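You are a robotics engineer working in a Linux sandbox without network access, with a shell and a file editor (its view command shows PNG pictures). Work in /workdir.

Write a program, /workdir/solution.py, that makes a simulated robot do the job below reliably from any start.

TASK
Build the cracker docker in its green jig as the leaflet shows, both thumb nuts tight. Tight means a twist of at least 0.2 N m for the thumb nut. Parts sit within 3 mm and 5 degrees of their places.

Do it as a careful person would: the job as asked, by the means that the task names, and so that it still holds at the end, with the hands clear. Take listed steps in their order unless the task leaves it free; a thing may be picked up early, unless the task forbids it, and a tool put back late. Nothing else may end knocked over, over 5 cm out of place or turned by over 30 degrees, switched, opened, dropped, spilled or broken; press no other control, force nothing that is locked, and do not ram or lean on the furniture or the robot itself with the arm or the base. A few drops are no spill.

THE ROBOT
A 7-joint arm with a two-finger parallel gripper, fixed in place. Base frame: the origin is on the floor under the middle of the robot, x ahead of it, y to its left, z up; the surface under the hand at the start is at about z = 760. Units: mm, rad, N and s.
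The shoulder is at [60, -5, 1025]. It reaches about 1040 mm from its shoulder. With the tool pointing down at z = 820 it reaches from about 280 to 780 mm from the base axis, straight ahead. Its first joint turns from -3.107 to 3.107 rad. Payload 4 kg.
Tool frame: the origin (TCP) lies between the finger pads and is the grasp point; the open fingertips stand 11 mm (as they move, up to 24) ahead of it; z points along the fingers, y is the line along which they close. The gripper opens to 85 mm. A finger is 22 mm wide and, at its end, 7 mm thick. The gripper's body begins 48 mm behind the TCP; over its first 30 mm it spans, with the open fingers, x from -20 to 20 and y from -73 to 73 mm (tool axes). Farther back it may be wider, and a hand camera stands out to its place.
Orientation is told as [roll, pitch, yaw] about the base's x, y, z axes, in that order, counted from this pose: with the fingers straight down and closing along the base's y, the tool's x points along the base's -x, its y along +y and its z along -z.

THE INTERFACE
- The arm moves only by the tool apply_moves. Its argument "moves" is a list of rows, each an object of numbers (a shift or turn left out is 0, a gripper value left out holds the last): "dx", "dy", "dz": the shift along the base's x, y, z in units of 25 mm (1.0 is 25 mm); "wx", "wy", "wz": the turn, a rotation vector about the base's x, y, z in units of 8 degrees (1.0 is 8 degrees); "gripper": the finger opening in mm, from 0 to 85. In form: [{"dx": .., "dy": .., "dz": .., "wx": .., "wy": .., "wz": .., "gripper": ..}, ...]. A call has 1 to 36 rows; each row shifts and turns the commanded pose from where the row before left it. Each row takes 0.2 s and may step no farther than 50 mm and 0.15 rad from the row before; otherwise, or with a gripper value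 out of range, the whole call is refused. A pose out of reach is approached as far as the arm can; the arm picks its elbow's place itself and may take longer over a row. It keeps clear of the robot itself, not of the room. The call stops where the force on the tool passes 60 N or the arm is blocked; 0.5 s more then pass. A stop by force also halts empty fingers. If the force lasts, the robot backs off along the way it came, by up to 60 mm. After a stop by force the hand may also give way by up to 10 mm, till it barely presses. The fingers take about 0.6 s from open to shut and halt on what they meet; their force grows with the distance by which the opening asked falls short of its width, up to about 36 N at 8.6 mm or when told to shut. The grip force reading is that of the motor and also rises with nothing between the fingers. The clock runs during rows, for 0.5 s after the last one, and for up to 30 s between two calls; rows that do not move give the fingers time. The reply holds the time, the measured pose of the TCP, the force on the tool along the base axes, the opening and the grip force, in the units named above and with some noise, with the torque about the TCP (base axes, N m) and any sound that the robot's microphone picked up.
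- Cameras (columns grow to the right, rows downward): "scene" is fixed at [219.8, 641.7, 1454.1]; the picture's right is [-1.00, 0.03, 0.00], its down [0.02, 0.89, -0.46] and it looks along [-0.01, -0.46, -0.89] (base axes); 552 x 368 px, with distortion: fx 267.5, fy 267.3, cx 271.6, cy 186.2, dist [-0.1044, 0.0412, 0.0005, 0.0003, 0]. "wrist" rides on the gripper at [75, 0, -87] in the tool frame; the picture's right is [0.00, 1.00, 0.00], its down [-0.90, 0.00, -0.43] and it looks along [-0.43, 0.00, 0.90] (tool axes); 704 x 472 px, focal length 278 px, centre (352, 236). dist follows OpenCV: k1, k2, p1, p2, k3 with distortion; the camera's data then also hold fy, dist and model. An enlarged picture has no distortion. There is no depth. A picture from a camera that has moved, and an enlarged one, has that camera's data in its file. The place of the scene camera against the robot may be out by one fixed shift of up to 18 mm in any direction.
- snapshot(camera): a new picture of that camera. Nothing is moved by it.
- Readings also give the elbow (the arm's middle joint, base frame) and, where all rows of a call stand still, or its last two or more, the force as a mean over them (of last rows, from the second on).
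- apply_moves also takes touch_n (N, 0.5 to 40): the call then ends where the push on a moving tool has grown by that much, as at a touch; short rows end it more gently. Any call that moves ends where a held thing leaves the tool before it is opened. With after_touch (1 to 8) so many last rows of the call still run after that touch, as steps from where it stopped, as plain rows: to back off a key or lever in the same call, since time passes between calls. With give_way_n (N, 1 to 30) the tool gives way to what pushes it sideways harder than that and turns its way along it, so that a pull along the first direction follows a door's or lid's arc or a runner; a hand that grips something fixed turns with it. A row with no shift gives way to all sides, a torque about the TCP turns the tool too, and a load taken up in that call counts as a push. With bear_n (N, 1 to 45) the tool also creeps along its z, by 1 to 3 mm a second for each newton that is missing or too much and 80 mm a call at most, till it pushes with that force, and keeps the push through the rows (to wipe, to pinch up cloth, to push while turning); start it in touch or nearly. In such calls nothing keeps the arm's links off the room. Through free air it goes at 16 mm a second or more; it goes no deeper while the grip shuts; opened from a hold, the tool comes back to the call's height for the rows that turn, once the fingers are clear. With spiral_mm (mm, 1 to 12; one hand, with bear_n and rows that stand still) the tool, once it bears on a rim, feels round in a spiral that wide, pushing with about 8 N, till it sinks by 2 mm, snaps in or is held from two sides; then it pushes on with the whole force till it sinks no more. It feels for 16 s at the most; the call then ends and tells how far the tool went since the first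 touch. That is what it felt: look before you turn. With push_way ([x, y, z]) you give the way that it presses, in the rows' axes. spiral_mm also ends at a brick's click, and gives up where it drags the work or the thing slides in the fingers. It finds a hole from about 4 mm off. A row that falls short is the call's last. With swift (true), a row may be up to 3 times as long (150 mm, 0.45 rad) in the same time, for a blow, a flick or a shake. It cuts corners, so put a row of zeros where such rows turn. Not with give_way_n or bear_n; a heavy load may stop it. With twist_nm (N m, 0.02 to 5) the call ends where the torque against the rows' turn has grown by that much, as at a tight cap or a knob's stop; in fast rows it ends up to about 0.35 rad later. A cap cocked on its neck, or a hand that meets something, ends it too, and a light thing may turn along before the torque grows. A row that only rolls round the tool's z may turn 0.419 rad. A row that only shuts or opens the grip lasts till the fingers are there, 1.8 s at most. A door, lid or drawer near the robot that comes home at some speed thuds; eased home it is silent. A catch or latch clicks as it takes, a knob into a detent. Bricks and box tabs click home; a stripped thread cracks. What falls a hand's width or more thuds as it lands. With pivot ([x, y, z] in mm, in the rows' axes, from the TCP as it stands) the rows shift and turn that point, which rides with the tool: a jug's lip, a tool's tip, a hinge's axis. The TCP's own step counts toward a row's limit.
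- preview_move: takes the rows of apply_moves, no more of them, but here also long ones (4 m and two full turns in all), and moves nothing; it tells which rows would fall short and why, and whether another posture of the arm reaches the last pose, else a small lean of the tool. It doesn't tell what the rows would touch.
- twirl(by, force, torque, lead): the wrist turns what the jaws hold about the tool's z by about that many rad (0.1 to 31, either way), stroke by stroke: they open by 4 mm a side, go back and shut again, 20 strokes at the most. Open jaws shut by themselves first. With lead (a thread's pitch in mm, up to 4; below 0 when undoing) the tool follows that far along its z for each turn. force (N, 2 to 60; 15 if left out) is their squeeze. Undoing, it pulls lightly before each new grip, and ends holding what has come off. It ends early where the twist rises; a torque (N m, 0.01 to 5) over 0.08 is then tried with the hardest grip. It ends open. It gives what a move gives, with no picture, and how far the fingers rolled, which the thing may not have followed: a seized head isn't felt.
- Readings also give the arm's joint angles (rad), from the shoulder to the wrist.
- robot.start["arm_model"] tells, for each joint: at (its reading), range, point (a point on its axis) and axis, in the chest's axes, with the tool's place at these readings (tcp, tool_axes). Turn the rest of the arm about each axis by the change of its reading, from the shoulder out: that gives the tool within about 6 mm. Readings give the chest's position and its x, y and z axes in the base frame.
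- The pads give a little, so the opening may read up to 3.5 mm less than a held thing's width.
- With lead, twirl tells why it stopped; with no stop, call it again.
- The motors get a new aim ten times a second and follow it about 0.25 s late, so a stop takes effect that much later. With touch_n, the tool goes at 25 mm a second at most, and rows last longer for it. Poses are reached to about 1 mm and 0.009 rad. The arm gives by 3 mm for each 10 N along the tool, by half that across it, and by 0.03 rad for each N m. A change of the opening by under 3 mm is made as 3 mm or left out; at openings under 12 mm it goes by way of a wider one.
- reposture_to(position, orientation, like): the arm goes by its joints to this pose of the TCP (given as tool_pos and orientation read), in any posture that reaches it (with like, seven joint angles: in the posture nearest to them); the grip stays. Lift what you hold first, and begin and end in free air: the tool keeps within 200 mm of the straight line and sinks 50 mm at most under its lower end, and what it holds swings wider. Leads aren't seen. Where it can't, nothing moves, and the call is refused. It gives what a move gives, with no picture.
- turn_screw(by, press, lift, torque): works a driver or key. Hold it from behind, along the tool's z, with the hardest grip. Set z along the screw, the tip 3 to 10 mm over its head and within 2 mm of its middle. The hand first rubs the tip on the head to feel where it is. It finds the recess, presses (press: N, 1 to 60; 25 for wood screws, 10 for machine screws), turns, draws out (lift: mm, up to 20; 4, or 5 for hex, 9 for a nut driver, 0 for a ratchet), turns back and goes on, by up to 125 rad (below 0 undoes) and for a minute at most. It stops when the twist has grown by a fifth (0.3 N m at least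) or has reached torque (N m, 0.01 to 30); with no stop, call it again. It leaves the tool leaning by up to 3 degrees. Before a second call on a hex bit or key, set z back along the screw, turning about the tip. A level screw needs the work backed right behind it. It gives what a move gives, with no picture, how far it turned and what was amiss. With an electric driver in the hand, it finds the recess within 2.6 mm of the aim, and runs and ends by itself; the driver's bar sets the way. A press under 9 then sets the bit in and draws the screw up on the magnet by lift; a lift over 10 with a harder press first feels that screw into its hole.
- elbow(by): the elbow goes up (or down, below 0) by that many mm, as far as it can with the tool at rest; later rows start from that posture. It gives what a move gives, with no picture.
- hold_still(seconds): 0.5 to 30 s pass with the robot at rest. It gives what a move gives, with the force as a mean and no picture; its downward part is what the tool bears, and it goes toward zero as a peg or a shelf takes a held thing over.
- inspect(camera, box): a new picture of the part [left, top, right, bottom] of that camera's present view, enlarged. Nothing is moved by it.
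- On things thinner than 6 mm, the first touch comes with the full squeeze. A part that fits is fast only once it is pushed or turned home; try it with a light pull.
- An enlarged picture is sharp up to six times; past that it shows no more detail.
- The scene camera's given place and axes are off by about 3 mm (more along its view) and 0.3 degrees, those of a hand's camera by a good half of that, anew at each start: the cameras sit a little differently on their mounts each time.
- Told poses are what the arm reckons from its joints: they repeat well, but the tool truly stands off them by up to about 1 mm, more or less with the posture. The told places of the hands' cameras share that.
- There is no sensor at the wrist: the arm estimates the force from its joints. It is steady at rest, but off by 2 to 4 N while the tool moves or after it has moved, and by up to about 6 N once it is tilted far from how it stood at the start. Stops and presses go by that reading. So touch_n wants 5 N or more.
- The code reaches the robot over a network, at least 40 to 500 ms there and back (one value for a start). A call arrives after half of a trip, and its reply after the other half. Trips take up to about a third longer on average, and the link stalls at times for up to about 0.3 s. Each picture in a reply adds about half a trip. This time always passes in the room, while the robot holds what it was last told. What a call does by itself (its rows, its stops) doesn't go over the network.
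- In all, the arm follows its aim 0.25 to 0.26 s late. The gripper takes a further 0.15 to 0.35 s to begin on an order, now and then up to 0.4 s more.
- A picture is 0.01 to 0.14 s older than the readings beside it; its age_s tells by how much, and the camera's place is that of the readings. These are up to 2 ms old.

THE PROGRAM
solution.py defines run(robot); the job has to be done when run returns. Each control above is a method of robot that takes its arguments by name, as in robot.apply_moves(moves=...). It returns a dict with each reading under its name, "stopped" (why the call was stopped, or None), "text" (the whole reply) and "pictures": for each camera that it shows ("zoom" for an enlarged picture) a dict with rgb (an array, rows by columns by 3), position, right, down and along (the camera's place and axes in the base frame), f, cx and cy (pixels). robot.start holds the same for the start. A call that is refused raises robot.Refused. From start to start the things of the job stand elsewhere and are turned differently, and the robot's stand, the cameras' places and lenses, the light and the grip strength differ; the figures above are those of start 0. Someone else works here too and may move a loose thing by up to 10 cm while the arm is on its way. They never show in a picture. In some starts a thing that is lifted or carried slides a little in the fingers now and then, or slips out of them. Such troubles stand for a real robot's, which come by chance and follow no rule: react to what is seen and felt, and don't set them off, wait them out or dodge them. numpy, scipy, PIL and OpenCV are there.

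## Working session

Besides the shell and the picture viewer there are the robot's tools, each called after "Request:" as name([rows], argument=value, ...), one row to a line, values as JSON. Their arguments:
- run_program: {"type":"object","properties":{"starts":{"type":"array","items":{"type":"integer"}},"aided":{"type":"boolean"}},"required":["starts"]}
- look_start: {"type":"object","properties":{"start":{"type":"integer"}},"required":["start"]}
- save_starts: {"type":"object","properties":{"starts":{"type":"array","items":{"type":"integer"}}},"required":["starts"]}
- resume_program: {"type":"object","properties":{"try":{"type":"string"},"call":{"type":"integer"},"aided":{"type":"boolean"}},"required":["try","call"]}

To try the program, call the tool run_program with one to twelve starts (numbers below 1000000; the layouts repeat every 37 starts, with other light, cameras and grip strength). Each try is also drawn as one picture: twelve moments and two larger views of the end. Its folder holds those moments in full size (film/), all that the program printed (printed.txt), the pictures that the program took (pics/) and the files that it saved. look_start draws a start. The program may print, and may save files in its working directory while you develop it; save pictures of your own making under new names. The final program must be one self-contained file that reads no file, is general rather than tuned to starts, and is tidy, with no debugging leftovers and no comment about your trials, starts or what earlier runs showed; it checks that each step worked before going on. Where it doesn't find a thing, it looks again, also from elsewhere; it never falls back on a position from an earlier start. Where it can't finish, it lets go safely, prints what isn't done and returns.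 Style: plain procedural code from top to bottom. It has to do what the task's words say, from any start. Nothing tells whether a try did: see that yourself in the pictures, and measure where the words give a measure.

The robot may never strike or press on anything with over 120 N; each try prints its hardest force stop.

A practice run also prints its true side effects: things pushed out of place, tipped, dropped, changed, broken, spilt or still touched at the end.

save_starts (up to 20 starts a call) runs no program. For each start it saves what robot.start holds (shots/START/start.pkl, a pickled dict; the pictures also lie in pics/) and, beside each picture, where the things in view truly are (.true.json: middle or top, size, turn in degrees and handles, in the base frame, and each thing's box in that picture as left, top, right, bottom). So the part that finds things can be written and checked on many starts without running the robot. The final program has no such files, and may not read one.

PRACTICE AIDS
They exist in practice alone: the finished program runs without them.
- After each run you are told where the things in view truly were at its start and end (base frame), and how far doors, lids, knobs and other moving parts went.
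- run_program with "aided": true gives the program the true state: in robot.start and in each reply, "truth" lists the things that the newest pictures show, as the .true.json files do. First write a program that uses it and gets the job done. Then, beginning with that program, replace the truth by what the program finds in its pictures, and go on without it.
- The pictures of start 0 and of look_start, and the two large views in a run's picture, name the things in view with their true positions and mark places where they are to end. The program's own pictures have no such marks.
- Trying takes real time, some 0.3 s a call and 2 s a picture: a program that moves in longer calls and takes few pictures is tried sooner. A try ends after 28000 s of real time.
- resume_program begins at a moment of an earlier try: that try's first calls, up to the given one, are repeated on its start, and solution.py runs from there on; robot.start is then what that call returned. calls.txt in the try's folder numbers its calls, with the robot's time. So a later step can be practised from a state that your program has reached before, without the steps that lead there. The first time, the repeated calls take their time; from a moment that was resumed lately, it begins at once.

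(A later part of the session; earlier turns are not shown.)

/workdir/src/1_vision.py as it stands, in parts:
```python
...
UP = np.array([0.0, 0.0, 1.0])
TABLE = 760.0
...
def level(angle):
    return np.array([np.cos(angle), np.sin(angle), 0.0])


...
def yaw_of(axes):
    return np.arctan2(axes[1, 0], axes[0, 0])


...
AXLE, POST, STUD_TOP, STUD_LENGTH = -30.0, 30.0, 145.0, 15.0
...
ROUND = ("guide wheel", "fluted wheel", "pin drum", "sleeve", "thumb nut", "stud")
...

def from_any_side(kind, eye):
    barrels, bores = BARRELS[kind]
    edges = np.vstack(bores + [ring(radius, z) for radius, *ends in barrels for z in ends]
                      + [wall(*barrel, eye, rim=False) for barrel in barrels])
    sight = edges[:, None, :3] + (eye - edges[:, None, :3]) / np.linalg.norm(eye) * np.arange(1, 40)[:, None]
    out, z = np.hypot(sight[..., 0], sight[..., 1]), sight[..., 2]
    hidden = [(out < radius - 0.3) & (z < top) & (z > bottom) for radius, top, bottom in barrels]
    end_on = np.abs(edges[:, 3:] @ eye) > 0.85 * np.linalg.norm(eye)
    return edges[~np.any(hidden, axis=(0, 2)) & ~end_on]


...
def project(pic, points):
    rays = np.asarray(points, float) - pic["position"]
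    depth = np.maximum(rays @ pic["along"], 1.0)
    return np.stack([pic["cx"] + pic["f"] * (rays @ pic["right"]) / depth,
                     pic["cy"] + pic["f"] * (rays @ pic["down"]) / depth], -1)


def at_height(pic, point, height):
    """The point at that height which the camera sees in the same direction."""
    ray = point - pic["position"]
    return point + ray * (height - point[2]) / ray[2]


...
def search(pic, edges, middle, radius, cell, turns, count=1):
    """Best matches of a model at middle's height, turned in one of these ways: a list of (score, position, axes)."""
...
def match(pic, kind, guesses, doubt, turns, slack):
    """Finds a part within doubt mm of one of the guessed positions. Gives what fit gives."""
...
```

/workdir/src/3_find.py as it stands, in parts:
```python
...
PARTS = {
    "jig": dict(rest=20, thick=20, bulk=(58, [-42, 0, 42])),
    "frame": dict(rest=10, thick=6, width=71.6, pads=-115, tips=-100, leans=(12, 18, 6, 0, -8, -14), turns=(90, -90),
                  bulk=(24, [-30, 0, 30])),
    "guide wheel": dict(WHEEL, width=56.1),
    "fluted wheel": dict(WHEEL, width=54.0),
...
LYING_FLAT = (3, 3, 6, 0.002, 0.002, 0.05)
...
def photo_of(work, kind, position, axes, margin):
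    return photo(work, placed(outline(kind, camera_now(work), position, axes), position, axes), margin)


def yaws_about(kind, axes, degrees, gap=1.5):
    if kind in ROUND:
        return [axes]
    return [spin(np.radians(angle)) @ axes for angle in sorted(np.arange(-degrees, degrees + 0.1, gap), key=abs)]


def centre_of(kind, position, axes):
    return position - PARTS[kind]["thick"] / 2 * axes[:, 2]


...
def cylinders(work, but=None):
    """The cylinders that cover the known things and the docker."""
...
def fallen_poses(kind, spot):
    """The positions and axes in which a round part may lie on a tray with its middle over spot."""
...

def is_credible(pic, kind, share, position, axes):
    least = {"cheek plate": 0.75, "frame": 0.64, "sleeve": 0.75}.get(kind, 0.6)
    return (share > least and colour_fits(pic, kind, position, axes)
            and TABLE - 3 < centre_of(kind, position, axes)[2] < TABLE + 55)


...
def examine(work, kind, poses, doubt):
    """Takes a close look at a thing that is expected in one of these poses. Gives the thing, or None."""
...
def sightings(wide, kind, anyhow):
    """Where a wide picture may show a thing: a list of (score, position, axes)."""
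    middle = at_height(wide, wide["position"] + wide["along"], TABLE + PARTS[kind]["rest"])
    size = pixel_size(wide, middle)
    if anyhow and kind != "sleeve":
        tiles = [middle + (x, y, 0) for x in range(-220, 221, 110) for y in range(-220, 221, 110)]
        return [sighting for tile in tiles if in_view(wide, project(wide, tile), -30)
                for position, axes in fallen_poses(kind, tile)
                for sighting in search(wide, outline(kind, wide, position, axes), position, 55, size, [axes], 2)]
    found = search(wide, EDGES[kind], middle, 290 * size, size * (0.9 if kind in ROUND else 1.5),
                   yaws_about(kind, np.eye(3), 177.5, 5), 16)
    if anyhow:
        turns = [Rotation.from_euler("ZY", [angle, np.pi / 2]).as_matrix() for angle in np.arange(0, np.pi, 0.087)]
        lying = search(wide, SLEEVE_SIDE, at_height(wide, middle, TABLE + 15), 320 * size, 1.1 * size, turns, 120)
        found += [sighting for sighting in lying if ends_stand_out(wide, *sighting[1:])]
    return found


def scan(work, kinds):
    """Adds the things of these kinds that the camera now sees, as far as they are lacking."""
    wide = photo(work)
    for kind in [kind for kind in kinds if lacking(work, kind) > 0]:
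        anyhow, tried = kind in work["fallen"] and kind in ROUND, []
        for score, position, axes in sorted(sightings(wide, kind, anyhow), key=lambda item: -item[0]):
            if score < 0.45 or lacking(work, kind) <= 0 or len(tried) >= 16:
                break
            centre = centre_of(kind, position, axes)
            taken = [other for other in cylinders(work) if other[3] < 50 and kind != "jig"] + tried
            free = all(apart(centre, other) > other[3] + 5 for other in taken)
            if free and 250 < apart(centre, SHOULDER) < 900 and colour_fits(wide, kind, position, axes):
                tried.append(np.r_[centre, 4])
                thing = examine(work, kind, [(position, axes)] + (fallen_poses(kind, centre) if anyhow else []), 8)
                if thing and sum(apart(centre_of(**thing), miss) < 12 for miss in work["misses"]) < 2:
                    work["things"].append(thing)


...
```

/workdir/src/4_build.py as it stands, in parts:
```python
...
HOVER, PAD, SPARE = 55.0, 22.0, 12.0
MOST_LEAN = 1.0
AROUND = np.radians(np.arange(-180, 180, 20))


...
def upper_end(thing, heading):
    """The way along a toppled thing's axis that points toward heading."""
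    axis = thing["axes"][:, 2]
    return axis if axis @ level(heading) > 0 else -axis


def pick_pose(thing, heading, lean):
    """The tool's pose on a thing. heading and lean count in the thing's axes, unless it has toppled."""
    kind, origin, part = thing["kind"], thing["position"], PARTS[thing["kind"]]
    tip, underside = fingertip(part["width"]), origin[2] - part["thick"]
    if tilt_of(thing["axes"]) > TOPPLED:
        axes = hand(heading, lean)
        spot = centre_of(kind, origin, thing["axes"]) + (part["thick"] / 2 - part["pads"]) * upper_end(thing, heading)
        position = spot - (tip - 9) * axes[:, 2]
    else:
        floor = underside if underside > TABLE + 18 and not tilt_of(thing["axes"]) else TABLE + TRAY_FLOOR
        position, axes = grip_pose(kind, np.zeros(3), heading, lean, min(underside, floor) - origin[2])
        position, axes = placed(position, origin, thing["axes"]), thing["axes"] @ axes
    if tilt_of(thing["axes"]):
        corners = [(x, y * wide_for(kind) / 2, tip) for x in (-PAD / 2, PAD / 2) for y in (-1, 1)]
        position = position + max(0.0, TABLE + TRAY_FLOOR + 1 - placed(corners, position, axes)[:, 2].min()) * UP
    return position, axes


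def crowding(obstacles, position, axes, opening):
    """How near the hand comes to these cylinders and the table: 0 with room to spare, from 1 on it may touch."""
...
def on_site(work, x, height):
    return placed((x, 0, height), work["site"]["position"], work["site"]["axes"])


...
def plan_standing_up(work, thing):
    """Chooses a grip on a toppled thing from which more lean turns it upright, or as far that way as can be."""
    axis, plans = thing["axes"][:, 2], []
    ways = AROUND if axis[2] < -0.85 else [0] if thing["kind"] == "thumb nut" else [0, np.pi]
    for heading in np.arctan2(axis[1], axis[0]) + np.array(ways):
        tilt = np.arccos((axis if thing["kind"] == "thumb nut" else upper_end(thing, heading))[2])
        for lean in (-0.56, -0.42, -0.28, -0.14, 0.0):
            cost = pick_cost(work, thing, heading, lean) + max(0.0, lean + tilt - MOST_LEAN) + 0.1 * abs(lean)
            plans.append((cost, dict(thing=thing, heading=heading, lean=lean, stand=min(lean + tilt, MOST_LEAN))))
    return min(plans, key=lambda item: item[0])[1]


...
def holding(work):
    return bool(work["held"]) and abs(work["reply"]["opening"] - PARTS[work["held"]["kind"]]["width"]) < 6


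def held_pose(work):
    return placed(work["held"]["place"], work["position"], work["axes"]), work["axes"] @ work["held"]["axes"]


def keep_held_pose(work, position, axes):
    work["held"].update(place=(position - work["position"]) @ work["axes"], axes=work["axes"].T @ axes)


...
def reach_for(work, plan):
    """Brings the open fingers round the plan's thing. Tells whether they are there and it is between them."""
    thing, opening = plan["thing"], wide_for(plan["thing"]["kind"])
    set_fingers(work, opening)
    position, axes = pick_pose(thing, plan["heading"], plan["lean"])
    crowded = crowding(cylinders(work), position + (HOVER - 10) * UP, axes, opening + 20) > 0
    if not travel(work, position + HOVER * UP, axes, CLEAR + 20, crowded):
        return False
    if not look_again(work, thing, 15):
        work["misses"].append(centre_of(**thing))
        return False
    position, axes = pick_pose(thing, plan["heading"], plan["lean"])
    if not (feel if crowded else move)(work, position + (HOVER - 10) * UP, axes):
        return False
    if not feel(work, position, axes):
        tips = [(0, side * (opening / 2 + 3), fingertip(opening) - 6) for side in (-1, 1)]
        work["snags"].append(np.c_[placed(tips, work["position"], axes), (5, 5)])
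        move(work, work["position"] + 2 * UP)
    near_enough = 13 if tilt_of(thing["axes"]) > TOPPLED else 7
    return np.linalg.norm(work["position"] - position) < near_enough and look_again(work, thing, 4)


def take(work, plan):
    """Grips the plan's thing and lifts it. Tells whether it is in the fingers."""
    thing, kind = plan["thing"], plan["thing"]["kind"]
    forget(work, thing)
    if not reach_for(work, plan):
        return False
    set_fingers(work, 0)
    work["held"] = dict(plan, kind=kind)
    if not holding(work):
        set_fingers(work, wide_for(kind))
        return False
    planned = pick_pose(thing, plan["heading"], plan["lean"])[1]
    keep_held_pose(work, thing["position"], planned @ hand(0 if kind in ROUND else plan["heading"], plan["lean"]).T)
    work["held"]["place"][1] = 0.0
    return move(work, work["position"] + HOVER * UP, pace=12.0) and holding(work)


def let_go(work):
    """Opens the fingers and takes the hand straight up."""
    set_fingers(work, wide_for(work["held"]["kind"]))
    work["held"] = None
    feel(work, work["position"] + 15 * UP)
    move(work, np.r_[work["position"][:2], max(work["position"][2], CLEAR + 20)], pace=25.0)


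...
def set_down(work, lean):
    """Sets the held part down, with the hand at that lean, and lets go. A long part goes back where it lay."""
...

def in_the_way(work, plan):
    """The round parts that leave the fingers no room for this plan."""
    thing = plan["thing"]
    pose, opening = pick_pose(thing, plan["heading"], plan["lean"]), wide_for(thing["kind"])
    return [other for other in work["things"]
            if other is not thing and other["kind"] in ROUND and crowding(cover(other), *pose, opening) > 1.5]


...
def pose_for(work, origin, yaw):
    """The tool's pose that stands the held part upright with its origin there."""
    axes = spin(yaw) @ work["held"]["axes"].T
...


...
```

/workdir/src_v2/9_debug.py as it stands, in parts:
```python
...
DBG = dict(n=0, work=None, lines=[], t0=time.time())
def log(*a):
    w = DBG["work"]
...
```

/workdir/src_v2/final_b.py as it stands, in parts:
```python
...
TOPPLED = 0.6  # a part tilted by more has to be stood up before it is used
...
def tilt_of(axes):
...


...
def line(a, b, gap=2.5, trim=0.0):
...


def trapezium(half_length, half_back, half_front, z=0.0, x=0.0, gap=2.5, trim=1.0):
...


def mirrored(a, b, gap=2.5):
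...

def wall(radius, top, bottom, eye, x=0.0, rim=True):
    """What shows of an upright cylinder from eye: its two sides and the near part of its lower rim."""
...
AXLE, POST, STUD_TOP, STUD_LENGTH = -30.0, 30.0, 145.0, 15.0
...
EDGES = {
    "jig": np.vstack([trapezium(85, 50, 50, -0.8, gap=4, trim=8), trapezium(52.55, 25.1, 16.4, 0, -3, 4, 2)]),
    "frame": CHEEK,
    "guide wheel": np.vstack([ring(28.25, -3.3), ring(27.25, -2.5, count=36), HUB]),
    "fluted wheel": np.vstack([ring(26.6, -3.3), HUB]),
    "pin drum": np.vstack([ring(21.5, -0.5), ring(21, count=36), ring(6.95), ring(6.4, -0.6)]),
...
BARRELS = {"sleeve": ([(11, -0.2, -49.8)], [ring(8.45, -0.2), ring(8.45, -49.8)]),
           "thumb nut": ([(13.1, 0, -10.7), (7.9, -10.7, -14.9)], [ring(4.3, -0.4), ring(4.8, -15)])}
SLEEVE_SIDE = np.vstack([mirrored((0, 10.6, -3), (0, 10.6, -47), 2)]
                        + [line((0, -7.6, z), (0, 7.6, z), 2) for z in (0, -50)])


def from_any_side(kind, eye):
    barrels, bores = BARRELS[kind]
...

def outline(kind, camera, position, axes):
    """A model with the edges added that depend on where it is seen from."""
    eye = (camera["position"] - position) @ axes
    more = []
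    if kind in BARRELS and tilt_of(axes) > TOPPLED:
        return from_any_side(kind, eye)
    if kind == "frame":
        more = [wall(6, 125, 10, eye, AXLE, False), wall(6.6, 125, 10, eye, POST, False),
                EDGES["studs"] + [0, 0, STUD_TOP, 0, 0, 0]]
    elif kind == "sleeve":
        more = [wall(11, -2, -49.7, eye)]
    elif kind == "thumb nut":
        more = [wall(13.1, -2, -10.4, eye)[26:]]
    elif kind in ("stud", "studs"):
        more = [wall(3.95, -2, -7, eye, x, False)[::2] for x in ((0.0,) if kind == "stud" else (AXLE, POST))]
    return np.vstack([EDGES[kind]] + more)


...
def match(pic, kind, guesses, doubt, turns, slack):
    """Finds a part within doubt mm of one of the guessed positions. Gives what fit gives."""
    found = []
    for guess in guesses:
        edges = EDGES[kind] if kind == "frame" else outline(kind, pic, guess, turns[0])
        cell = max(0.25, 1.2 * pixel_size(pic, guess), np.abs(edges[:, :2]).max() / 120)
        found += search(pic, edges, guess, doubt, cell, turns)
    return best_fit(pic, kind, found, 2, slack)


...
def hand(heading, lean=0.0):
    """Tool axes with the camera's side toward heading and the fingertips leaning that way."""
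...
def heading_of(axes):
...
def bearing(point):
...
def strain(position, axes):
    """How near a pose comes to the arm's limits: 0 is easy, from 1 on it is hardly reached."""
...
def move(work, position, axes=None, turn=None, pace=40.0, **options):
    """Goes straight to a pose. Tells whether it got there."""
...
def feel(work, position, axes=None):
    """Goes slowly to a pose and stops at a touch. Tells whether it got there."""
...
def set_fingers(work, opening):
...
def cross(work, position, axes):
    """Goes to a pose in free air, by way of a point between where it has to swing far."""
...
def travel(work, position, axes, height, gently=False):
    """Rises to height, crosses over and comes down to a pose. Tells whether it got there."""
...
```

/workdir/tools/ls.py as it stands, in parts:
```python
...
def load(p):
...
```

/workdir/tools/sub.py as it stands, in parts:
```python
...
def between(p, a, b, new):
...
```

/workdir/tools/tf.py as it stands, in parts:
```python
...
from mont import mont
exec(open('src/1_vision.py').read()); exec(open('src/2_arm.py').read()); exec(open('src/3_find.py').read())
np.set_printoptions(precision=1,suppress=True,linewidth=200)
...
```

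```bash
cd /workdir; cat tools/fr.py; grep -n -A14 'STEP 0' runs/031_start46/log.txt | cut -c1-200 | head -50; cat > solution.py <<'E'
def run(robot):
    print(robot.start["text"][:1500])
    print([t for t in robot.start.get("truth", []) if "frame" in str(t)])
E
```

```text
exec(open("/workdir/tools/ls.py").read().split('if __name__')[0])
P="/workdir/runs/035_start129/pics/"
L=np.array([[0,1,0],[-0.9,0,-0.43],[-0.43,0,0.9]]).T; u,_,v=np.linalg.svd(L); L=u@v
ims=[]
for n in ("079","087","094","102","111","130"):
    pic=load(P+n+"_zoom"); A=lens_axes(pic)@L.T; p=pic["position"]-A@np.array([75,0,-87.])
    ax0=spin(heading_of(A)-np.pi/2)
    s,S,axs=match(pic,"studs",[p+h*UP for h in np.arange(-15,34,1.5)],14,[ax0],(3,3,3,.001,.02,.03))
    best=None
    for ang in np.arange(-0.4,0.41,0.02):
        ax=Rotation.from_rotvec(ang*A[:,1]).as_matrix()@axs
        q=S-STUD_TOP*ax[:,2]
        r=fit(pic,outline("frame",pic,q,ax),q,ax,(3,3,4,.06,.02,.02))
        if best is None or r[0]>best[0]: best=r
    sh,q,ax=best
    print(n,"tool",p,"lean %.1f"%(np.degrees(np.arcsin(A[2,0]))),"studs %.2f"%s,S,"share %.2f"%sh,"frame",q,"tilt",ax[:,2]@ax0*57.3,"tcp in frame",(p-q)@ax)
    im=np.ascontiguousarray(pic["rgb"][:,:,::-1])
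    for u_,v_ in project(pic,placed(outline("frame",pic,q,ax),q,ax))-.5: cv2.circle(im,(int(u_*8),int(v_*8)),8,(255,0,255),-1,cv2.LINE_AA,3)
    cv2.imwrite(f"/workdir/view/f{n}.png",im)
45:  48.3 STEP 0 ('frame', 0.0, 0) [689.4 309.2 770. ] tilt 0 lean 12 turn 90 side 1 heading 90 real 115
46-  58.3   m044 examine<look_again<reach_for<take frame 0.84 [688.6 310.4 769.9] d [-0.8  1.2 -0.1] rot [ 0. -0.  0.]
47-  63.1   m045 examine<look_again<reach_for<take frame 0.83 [688.5 310.4 770. ] d [-0.1  0.   0. ] rot [ 0. -0. -0.]
48-  65.2   grip 42.2 71.6
49-  67.4   ! ['stopped in row 8: the held thing left the tool; the commande'] [688.6 309.5 941.3] op 16.8 F [-1.3, 0.5, 0.2]
50-  67.4   move failed [688.2 310.1 943.3] err [ 0.4 -0.6 -2. ] [0.571, 0.901, 0.403, 0.84, -0.419, 1.258, 0.492] F [-1.3, 0.5, 0.2]
51-  67.4   take False op 16.8 q [0.571, 0.901, 0.403, 0.84, -0.419, 1.258, 0.492] elbow z 1284.2
52-  73.6   m046 anyhow frame 0.67 [687.5 310.3 766.3] tilt 0 True
53-  73.6   m047 seen_anyhow<examine<scan<look_around<fit frame 0.78 [689.3 308.2 764.9] d [ 1.8 -2.1 -4.4] rot [ 0. -0. -0.]
54:  73.6 STEP 0 ('frame', 0.0, 0) [689.3 308.2 766. ] tilt 0 lean 12 turn 90 side 1 heading 90 real 147
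55-  81.3   m048 anyhow frame 0.82 [690.  307.7 767.1] tilt 0 True
56-  81.3   m049 seen_anyhow<examine<look_again<reach_for frame 0.83 [689.9 307.6 769.7] d [-0.1 -0.  -0.4] rot [ 0.  -0.  -0.1]
57-  86.3   m050 anyhow frame 0.84 [689.5 307.9 767.1] tilt 0 True
58-  86.3   m051 seen_anyhow<examine<look_again<reach_for frame 0.84 [689.5 307.9 770.1] d [ 0. -0. -0.] rot [-0. -0.  0.]
59-  88.5   grip 41.8 71.6
60-  91.1   take True op 71.6 q [0.574, 0.904, 0.403, 0.827, -0.4, 1.269, 0.452] elbow z 1282.9
61-  96.0   m052 measure_site<bring_over<fit_part<run<<mo jig 0.86 [502.  416.9 779.3] d [ 0.1 -0.5 -0.7] rot [-0.   0.  -0.1]
62-  96.0   m053 measure_held<bring_over<fit_part<run<<mo frame 0.82 [438.7 408.8 841.2] d [-0.3  0.2  0.2] rot [-0.1  0.  -0. ]
63-  99.2   bring_over True op 71.6 q [0.977, 0.681, 0.4, 1.368, -0.33, 0.942, 0.257] elbow z 1349.8
64- 100.7   lower 9 got 8.8 mouth [-0.3  0.  -0. ] F [-1.2, 1.2, -1.7] op 71.6
65- 101.9   lower -1.0 got 1.0 mouth [-0.  -0.2  0. ] F [-1.5, 1.9, 2.3] op 71.6
66- 108.3   m054 is_seated<put_on<fit_part<run<<module><_ frame 0.81 [501.6 417.3 779.9] d [-0.4  0.4  0.6] rot [-0.1  0.  -0.2]
67- 108.3 STEP 1 ('guide wheel', -30.0, 10) [117.8 638.7 783. ] tilt 0 lean 30 turn 0 side -1 heading 45 real 192
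68- 117.8   m055 examine<look_again<reach_for<take guide wheel 0.91 [118.7 637.8 782.8] d [ 1.  -0.9 -0.2] rot [-0.  0.  0.]
```

Request:
resume_program(try="039_start166", call=83, aided=true)

```text
start 166: the program ran to its end; ended at 103 s after 0 calls; force stops 0; side effects: none; picture: runs/040_start166/film.png
truly, at the start (base frame, mm): docker jig middle [366.0, 349.0, 770.0], turned -47.0 degrees; docker frame middle [591.0, 266.0, 839.0], turned -45.0 degrees; guide wheel middle [37.0, 628.0, 778.0], turned -47.0 degrees; pin drum middle [93.0, 568.0, 774.0], turned -47.0 degrees; fluted wheel middle [148.0, 508.0, 778.0], turned -47.0 degrees; pin drum middle [204.0, 447.0, 774.0], turned -47.0 degrees; fluted wheel middle [169.0, 639.0, 778.0], turned -47.0 degrees; pin drum middle [114.0, 699.0, 774.0], turned -47.0 degrees; fluted wheel middle [515.0, 221.0, 778.0], turned -45.0 degrees; pin drum middle [225.0, 578.0, 774.0], turned -47.0 degrees; guide wheel middle [280.0, 518.0, 778.0], turned -47.0 degrees; spacer sleeve middle [452.0, 172.0, 789.0], turned -45.0 degrees; spacer sleeve middle [498.0, 126.0, 789.0], turned -45.0 degrees; docker handle middle [620.0, 117.0, 779.0], turned -45.0 degrees; cheek plate middle [704.0, 153.0, 776.0], turned -45.0 degrees; thumb nut middle [551.0, 73.0, 771.0], turned -45.0 degrees
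truly, at the end (base frame, mm): docker jig middle [366.0, 349.0, 770.0], turned -47.0 degrees; docker frame middle [431.0, 399.0, 794.0], turned -55.0 degrees; guide wheel middle [37.0, 628.0, 778.0], turned -47.0 degrees; pin drum middle [93.0, 568.0, 774.0], turned -47.0 degrees; fluted wheel middle [148.0, 508.0, 778.0], turned -47.0 degrees; pin drum middle [204.0, 447.0, 774.0], turned -47.0 degrees; fluted wheel middle [169.0, 639.0, 778.0], turned -47.0 degrees; pin drum middle [114.0, 699.0, 774.0], turned -47.0 degrees; fluted wheel middle [515.0, 221.0, 778.0], turned -45.0 degrees; pin drum middle [225.0, 578.0, 774.0], turned -47.0 degrees; guide wheel middle [280.0, 518.0, 778.0], turned -47.0 degrees; spacer sleeve middle [452.0, 172.0, 789.0], turned -45.0 degrees; spacer sleeve middle [498.0, 126.0, 789.0], turned -45.0 degrees; docker handle middle [620.0, 117.0, 779.0], turned -45.0 degrees; cheek plate middle [704.0, 153.0, 776.0], turned -45.0 degrees; thumb nut middle [551.0, 73.0, 771.0], turned -45.0 degrees
t: 102.5
tool_pos: [368.4, 349.3, 917.2]
orientation: [-0.004, 0.211, -2.384]
contact_force: [2.7, -0.4, 2.8]
moment: [-0.21, 0.54, 0.09]
opening: 20.7
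grasp_force: 0.2
joint angles: [0.81, 0.38, -0.063, 1.864, 0.068, 0.688, -0.155]
elbow: [171.9, 109.0, 1416.0]
joints allow a turn about the tool's z of: [4.014, -4.189]
chest position: [0.2, -0.1, 1025.0]
chest axes: [[1.0, 0.0, 0.0], [0.0, 1.0, 0.0], [0.0, 0.0, 1.0]]
stopped in row 11: the held thing left the tool; the commanded pose is now the measured one
[{'name': 'docker frame', 'centre': [431.0, 399.0, 794.0], 'size': [100.0, 46.0, 151.0], 'yaw': -55.0, 'tilt': 89, 'foot_top_z': [765.0, 823.0]}]
```

```bash
cd /workdir; cp src_v2/final_b.py solution.py; mkdir -p src_b && cp src/*.py src_b/; cat tools/sub.py; cat tools/ls.py | head -30; python3 - <<'E'
import sys; sys.path.insert(0,'tools')
def sub(f,a,b):
    s=open(f).read(); assert s.count(a)==1,(f,a,s.count(a)); open(f,'w').write(s.replace(a,b))
V,F,B='src/1_vision.py','src/3_find.py','src/4_build.py'
sub(V,'''                        + [line((0, -7.6, z), (0, 7.6, z), 2) for z in (0, -50)])
''','''                        + [line((0, -7.6, z), (0, 7.6, z), 2) for z in (0, -50)])
FRAME_SIDE = np.vstack([mirrored((0, y, 8), (0, y, 128), 5) for y in (23.8, 36.2)]
                       + [mirrored((0, y, 132), (0, y, 144), 4) for y in (26, 34)])
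''')
sub(V,'''def outline(kind, camera, position, axes):''','''def frame_from_side(eye):
    """What shows of a toppled frame: the nearer face of its foot, and the sides of its rods and studs."""
    foot = trapezium(50, 23, 13.7, -6.0 * (eye[2] < 0), -3, 5, 4)
    post = [line((POST + x, y, 8), (POST + x, y, 128), 5) for x in (-6, 6) for y in (-6, 6)
            if (x * (eye[0] - POST - x) > 0) != (y * (eye[1] - y) > 0)]
    axle = [wall(6, top, top - 58, eye, AXLE, False) for top in (66, 128)]
    return np.vstack([foot] + post + axle + [wall(3.95, 143, 132, eye, x, False)[::3] for x in (AXLE, POST)])


def outline(kind, camera, position, axes):''')
sub(V,'''    if kind in BARRELS and tilt_of(axes) > TOPPLED:
        return from_any_side(kind, eye)
''','''    if kind in BARRELS and tilt_of(axes) > TOPPLED:
        return from_any_side(kind, eye)
    if kind == "frame" and tilt_of(axes) > TOPPLED:
        return frame_from_side(eye)
''')
sub(V,'''        edges = EDGES[kind] if kind == "frame" else outline(kind, pic, guess, turns[0])
''','''        foot_only = kind == "frame" and tilt_of(turns[0]) < TOPPLED
        edges = EDGES[kind] if foot_only else outline(kind, pic, guess, turns[0])
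''')
E
ls runs/039_start166/pics/*wrist.png | tr '\n' ' ' | sed 's/runs.039_start166.pics.//g'
```

```text
def sub(p, pairs):
    s=open(p).read()
    for a,b in pairs:
        assert s.count(a)==1,(p,a,s.count(a))
        s=s.replace(a,b)
    open(p,'w').write(s)
def between(p, a, b, new):
    s=open(p).read(); i=s.index(a); j=s.index(b,i) if b else len(s)
    open(p,'w').write(s[:i]+new+s[j:])
import sys, json, time, numpy as np, cv2
src="".join(open(f"/workdir/src/{n}").read() for n in ("1_vision.py","2_arm.py","3_find.py","4_build.py"))
exec(src)
np.set_printoptions(precision=1,suppress=True,linewidth=200)
def load(p):
    d=json.load(open(p+".json")); d={k:(np.array(v,float) if isinstance(v,list) else v) for k,v in d.items()}
    d["rgb"]=np.ascontiguousarray(cv2.imread(p+".png")[:,:,::-1]); return d
CASES=[("033_start21/pics/393_wrist",(397,259)),("033_start34/pics/440_wrist",(619,125)),("033_start12/pics/368_wrist",(502,155)),("033_start12/pics/410_wrist",(502,155)),("033_start12/pics/492_wrist",(448,158)),("033_start34/pics/389_wrist",(543,181))]
if __name__=="__main__":
  for p,t in CASES:
    w=load("/workdir/runs/"+p); t0=time.time()
    s=sightings(w,"sleeve",True)
    hits=[(i,round(sc,2),centre_of("sleeve",q,a).round(),round(np.degrees(tilt_of(a))),colour_fits(w,"sleeve",q,a)) for i,(sc,q,a) in enumerate(s) if apart(centre_of("sleeve",q,a),t)<10][:4]
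    print(p,"%.1fs"%(time.time()-t0),"top",[round(x[0],2) for x in s[:60:10]],hits)
000_wrist.png 004_wrist.png 034_wrist.png 053_wrist.png 060_wrist.png 069_wrist.png 104_wrist.png 126_wrist.png 143_wrist.png 159_wrist.png 172_wrist.png 183_wrist.png 194_wrist.png 209_wrist.png 225_wrist.png 242_wrist.png 256_wrist.png 273_wrist.png 286_wrist.png 298_wrist.png 308_wrist.png 319_wrist.png 332_wrist.png 349_wrist.png 364_wrist.png 
```

```bash
cd /workdir; python3 - <<'E'
import sys; sys.path.insert(0,'tools')
from sub import sub, between
V,F,B='src/1_vision.py','src/3_find.py','src/4_build.py'
between(V,'FRAME_SIDE = ','\n\ndef from_any_side','''FRAME_SIDE = np.vstack([line((x + way * half, 0, bottom), (x + way * half, 0, top), 4) for x in (AXLE, POST)
                        for way in (-1, 1) for half, bottom, top in ((6.2, 8, 128), (4, 132, 144))])
''')
sub(F,[('''def is_credible(''','''def poses_alike(pic, kind, position, axes):
    """Other poses in which a fallen part that the picture seems to show in this one may lie."""
    if kind in ROUND:
        return fallen_poses(kind, centre_of(kind, position, axes))
    poses = []
    for heights in [(foot, studs) for foot in (20, 35) for studs in (8, 26, 45) if tilt_of(axes) > TOPPLED]:
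        foot, studs = (at_height(pic, position + z * axes[:, 2], TABLE + height)
                       for z, height in zip((0, STUD_TOP), heights))
        along = (studs - foot) / np.linalg.norm(studs - foot)
        for flip in (np.pi / 2, -np.pi / 2):
            turn = Rotation.from_euler("ZYZ", [np.arctan2(along[1], along[0]), np.arccos(along[2]), flip])
            poses.append(((foot + studs - STUD_TOP * along) / 2, turn.as_matrix()))
    return poses


def is_credible('''),
('''    if anyhow and kind != "sleeve":
''','''    if anyhow and kind in ROUND and kind != "sleeve":
'''),
('''    found = search(wide, EDGES[kind], middle, 290 * size, size * (0.9 if kind in ROUND else 1.5),
                   yaws_about(kind, np.eye(3), 177.5, 5), 16)
    if anyhow:
''','''    cell, yaws = size * (0.9 if kind in ROUND else 1.5), yaws_about(kind, np.eye(3), 177.5, 5)
    found = search(wide, EDGES[kind], middle, 290 * size, cell, yaws, 16)
    if anyhow and kind == "frame":
        found += search(wide, EDGES[kind], at_height(wide, middle, TABLE + 23), 290 * size, cell, yaws, 2)
        turns = [Rotation.from_euler("ZX", [angle, np.pi / 2]).as_matrix() for angle in np.arange(0, 6.28, 0.05)]
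        for height in (TABLE + 14, TABLE + 30):
            found += search(wide, FRAME_SIDE, at_height(wide, middle, height), 290 * size, cell, turns, 8)
    if anyhow and kind == "sleeve":
'''),
('''        anyhow, tried = kind in work["fallen"] and kind in ROUND, []
''','''        anyhow, tried = kind in work["fallen"], []
'''),
('''                thing = examine(work, kind, [(position, axes)] + (fallen_poses(kind, centre) if anyhow else []), 8)
''','''                others = poses_alike(wide, kind, position, axes) if anyhow else []
                thing = examine(work, kind, [(position, axes)] + others, 8)
''')])
E
cat > tools/tf.py <<'E'
exec(open("/workdir/tools/ls.py").read().split('CASES=')[0])
import glob
from multiprocessing import Pool
def one(f):
    w=load(f[:-4]); t0=time.time()
    s=sorted(sightings(w,"frame",True),key=lambda i:-i[0])
    pix=project(w,np.array([431,399,794.]))
    out=f"{f[-13:-10]} pix {pix.round()} {time.time()-t0:.1f}s "
    for sc,q,a in s[:6]:
        out+=f" | {sc:.2f} {'L' if tilt_of(a)>1 else 'u'} {q[:2].round()} {np.degrees(np.arctan2(a[1,2],a[0,2])):.0f}"
    return out
if __name__=="__main__":
    cv2.setNumThreads(1)
    fs=sorted(glob.glob("/workdir/runs/039_start166/pics/*wrist.png"))[6:17]
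    for o in Pool(4).map(one,fs): print(o)
E
nproc; python3 tools/tf.py
```

```text
2
104 pix [365. 164.] 18.0s  | 0.85 L [504. 442.] -146 | 0.82 L [377. 358.] 33 | 0.80 L [386. 359.] 36 | 0.79 L [495. 436.] -146 | 0.79 L [514. 449.] -146 | 0.78 L [368. 352.] 33
126 pix [544. 272.] 16.6s  | 0.87 L [518. 432.] -146 | 0.86 L [508. 436.] -146 | 0.86 L [387. 345.] 33 | 0.86 L [381. 354.] 33 | 0.85 L [510. 425.] -146 | 0.84 L [396. 352.] 33
143 pix [302. 227.] 16.5s  | 0.88 L [500. 441.] -146 | 0.84 L [372. 356.] 33 | 0.83 u [707. 152.] 0 | 0.82 L [509. 447.] -146 | 0.82 L [492. 439.] -146 | 0.81 L [384. 361.] 36
159 pix [ 74. 333.] 16.5s  | 0.88 u [708. 148.] 0 | 0.88 u [712. 152.] 0 | 0.70 L [388. 369.] 36 | 0.70 L [402. 380.] 36 | 0.70 L [510. 454.] -146 | 0.69 L [375. 361.] 36
172 pix [-42. 471.] 15.9s  | 0.88 u [707. 145.] 0 | 0.85 u [716. 158.] 0 | 0.72 u [640. 113.] 0 | 0.68 u [633. 103.] 0 | 0.67 L [745. 105.] 136 | 0.66 L [754.  97.] 136
183 pix [132. 197.] 15.9s  | 0.87 u [707. 150.] 0 | 0.87 u [715. 150.] 0 | 0.86 L [502. 445.] -146 | 0.86 L [378. 359.] 36 | 0.83 L [386. 365.] 36 | 0.83 L [506. 454.] -143
194 pix [374. 133.] 15.7s  | 0.90 u [705. 150.] 0 | 0.87 u [719. 144.] 0 | 0.87 L [503. 440.] -146 | 0.85 L [379. 358.] 33 | 0.83 L [511. 447.] -146 | 0.82 L [505. 442.] -146
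209 pix [682. 354.] 15.6s  | 0.77 L [256. 680.] 133 | 0.77 L [185. 735.] -47 | 0.77 L [286. 627.] 133 | 0.77 L [191. 728.] -47 | 0.76 L [292. 621.] 133 | 0.76 L [250. 686.] 133
225 pix [514. 331.] 12.0s  | 0.74 u [ 97. 452.] 0 | 0.72 u [ 92. 448.] 0 | 0.68 u [582. 306.] 0 | 0.66 u [333. 332.] 0 | 0.66 L [202. 737.] -44 | 0.66 u [592. 298.] 0
242 pix [301. 295.] 11.8s  | 0.86 L [498. 440.] -146 | 0.84 u [708. 151.] 0 | 0.83 L [371. 355.] 33 | 0.81 u [712. 143.] 0 | 0.81 L [489. 433.] -146 | 0.81 L [508. 446.] -146
256 pix [546. 272.] 11.9s  | 0.88 L [513. 428.] -146 | 0.87 L [507. 436.] -146 | 0.86 L [385. 344.] 33 | 0.86 L [522. 434.] -146 | 0.85 L [381. 354.] 33 | 0.85 L [393. 350.] 33
```

```bash
cd /workdir; python3 - <<'E'
import sys; sys.path.insert(0,'tools')
from sub import sub, between
V,F,B='src/1_vision.py','src/3_find.py','src/4_build.py'
sub(B,[('''        spot = centre_of(kind, origin, thing["axes"]) + (part["thick"] / 2 - part["pads"]) * upper_end(thing, heading)
''','''        above_middle = FRAME_WAIST if kind == "frame" else part["thick"] / 2 - part["pads"]
        spot = centre_of(kind, origin, thing["axes"]) + above_middle * upper_end(thing, heading)
'''),
('''MOST_LEAN = 1.0
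''','''MOST_LEAN = 1.0
FRAME_WAIST = 85.0  # where a toppled frame is gripped: near its weight, yet so that the hand clears the trays later
'''),
('''    axis, plans = thing["axes"][:, 2], []
    ways = AROUND if axis[2] < -0.85 else [0] if thing["kind"] == "thumb nut" else [0, np.pi]
''','''    kind, axis, plans = thing["kind"], thing["axes"][:, 2], []
    ways = AROUND if axis[2] < -0.85 else [0] if kind in ("thumb nut", "frame") else [0, np.pi]
'''),
('''        tilt = np.arccos((axis if thing["kind"] == "thumb nut" else upper_end(thing, heading))[2])
        for lean in (-0.56, -0.42, -0.28, -0.14, 0.0):
''','''        tilt = np.arccos((axis if kind == "thumb nut" else upper_end(thing, heading))[2])
        for lean in np.arange(-0.28 if kind == "frame" else -0.56, 0.1, 0.14):
'''),
('''    crowded = crowding(cylinders(work), position + (HOVER - 10) * UP, axes, opening + 20) > 0
''','''    crowded = crowding(cylinders(work), position + (HOVER - 10) * UP, axes, opening + 20) > 0 or "stand" in plan
'''),
('''    planned = pick_pose(thing, plan["heading"], plan["lean"])[1]
    keep_held_pose(work, thing["position"], planned @ hand(0 if kind in ROUND else plan["heading"], plan["lean"]).T)
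''','''    planned = pick_pose(thing, plan["heading"], plan["lean"])[1]
    keep_held_pose(work, thing["position"], planned @ hand(0, plan["lean"]).T if kind in ROUND else thing["axes"])
'''),
('''def in_the_way(work, plan):''','''def stand_on_jig(work):
    """Turns the toppled frame in the fingers upright and stands it on the jig, across the pocket."""
    origin, yaw = on_site(work, 0, PARTS["frame"]["thick"]), yaw_of(work["site"]["axes"])
    poses = [pose_for(work, origin, yaw + way * turn) for way in (1, -1) for turn in np.radians(range(50, 131, 20))]
    position, axes = min(poses, key=lambda pose: strain(*pose) + crowding(cylinders(work), *pose, 72))
    above = position + 90 * UP
    if not (travel(work, above, hand(heading_of(axes)), above[2]) and move(work, above, axes) and holding(work)):
        return False
    feel(work, position - 12 * UP, axes)
    if holding(work):
        move(work, work["position"] + 1.5 * UP)
    let_go(work)
    return True


def in_the_way(work, plan):'''),
('''    take(work, plan)
    if holding(work):
        set_down(work, plan.get("stand", plan["lean"]))
    return False
''','''    if take(work, plan) and work["held"]["kind"] == "frame":
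        stand_on_jig(work)
    if holding(work):
        set_down(work, plan.get("stand", plan["lean"]) if work["held"]["kind"] in ROUND else plan["lean"])
    return False
'''),
])
E
cat > src/5_topple.py <<'E'


_bring_over, _fit_part = bring_over, fit_part
def bring_over(work, step):
    if "toppled" in DBG: return _bring_over(work, step)
    DBG["toppled"] = True
    seed = int(abs(work["position"][0] * 100)); rng = np.random.default_rng(seed)
    where, way = rng.choice(["jig", "jig", "tray", "between"]), rng.choice([1, -1])
    start, jig = work["held"]["thing"]["position"], work["site"]["position"]
    out = level(bearing(jig))
    if where == "jig": spot, z, yaw = jig + rng.normal(0, 8, 3) * (1, 1, 0) - (way < 0) * -35 * out, TABLE + 45, yaw_of(work["site"]["axes"])
    elif where == "tray": spot, z, yaw, way = start, TABLE + 30, yaw_of(work["held"]["thing"]["axes"]), -1
    else: spot, z, yaw = jig + 0.35 * (start - jig) + (way < 0) * 50 * out, TABLE + 45, yaw_of(work["site"]["axes"])
    yaw += rng.normal(0, 0.25)
    position, axes = pose_for(work, np.r_[spot[:2], TABLE + 85], yaw)
    travel(work, position, axes, position[2])
    side = np.cross(UP, out); side = level(yaw) * np.sign(level(yaw) @ side)
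    tip = Rotation.from_rotvec(way * 0.42 * side).as_matrix()
    axes = tip @ axes
    move(work, np.r_[spot[:2], z] - axes @ work["held"]["place"], axes, pace=15.0)
    set_fingers(work, 85); move(work, work["position"] + 70 * UP); set_fingers(work, 0)
    reply = work["robot"].snapshot(camera="scene")
    log("TOPPLE", where, way, [t for t in reply.get("truth", []) if "frame" in t["name"]])
    return False
def fit_part(work, step):
    if work["done"]: raise RuntimeError("FRAME FITTED")
    return _fit_part(work, step)
_stand_on = stand_on_jig
def stand_on_jig(work):
    pic = photo_of(work, "frame", *held_pose(work), 10)
    r = match(pic, "frame", [held_pose(work)[0]], 4, [held_pose(work)[1]], LYING_FLAT)
    r = _stand_on(work)
    reply = work["robot"].snapshot(camera="scene")
    log("STOOD", r, work["reply"]["joint angles"], [t for t in reply.get("truth", []) if "frame" in t["name"]])
    return r
E
cat > /tmp/resume_h.py <<'E'
DBG["toppled"] = True
_b2 = begin
def begin(robot):
    w = _b2(robot); w["fallen"].add("frame"); return w
E
cat src/[1-4]_*.py src/9_debug.py src/5_topple.py > solution.py; cat lg.sh
```

```text
#!/bin/sh
sed -E 's/<(fit_part|run|<module>|_run_cod[a-z]*)//g; s/ q \[.*//; s/ +/ /g; s/<[a-z_<]*//' /workdir/runs/$1/log.txt | cut -c1-${2:-190}
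```

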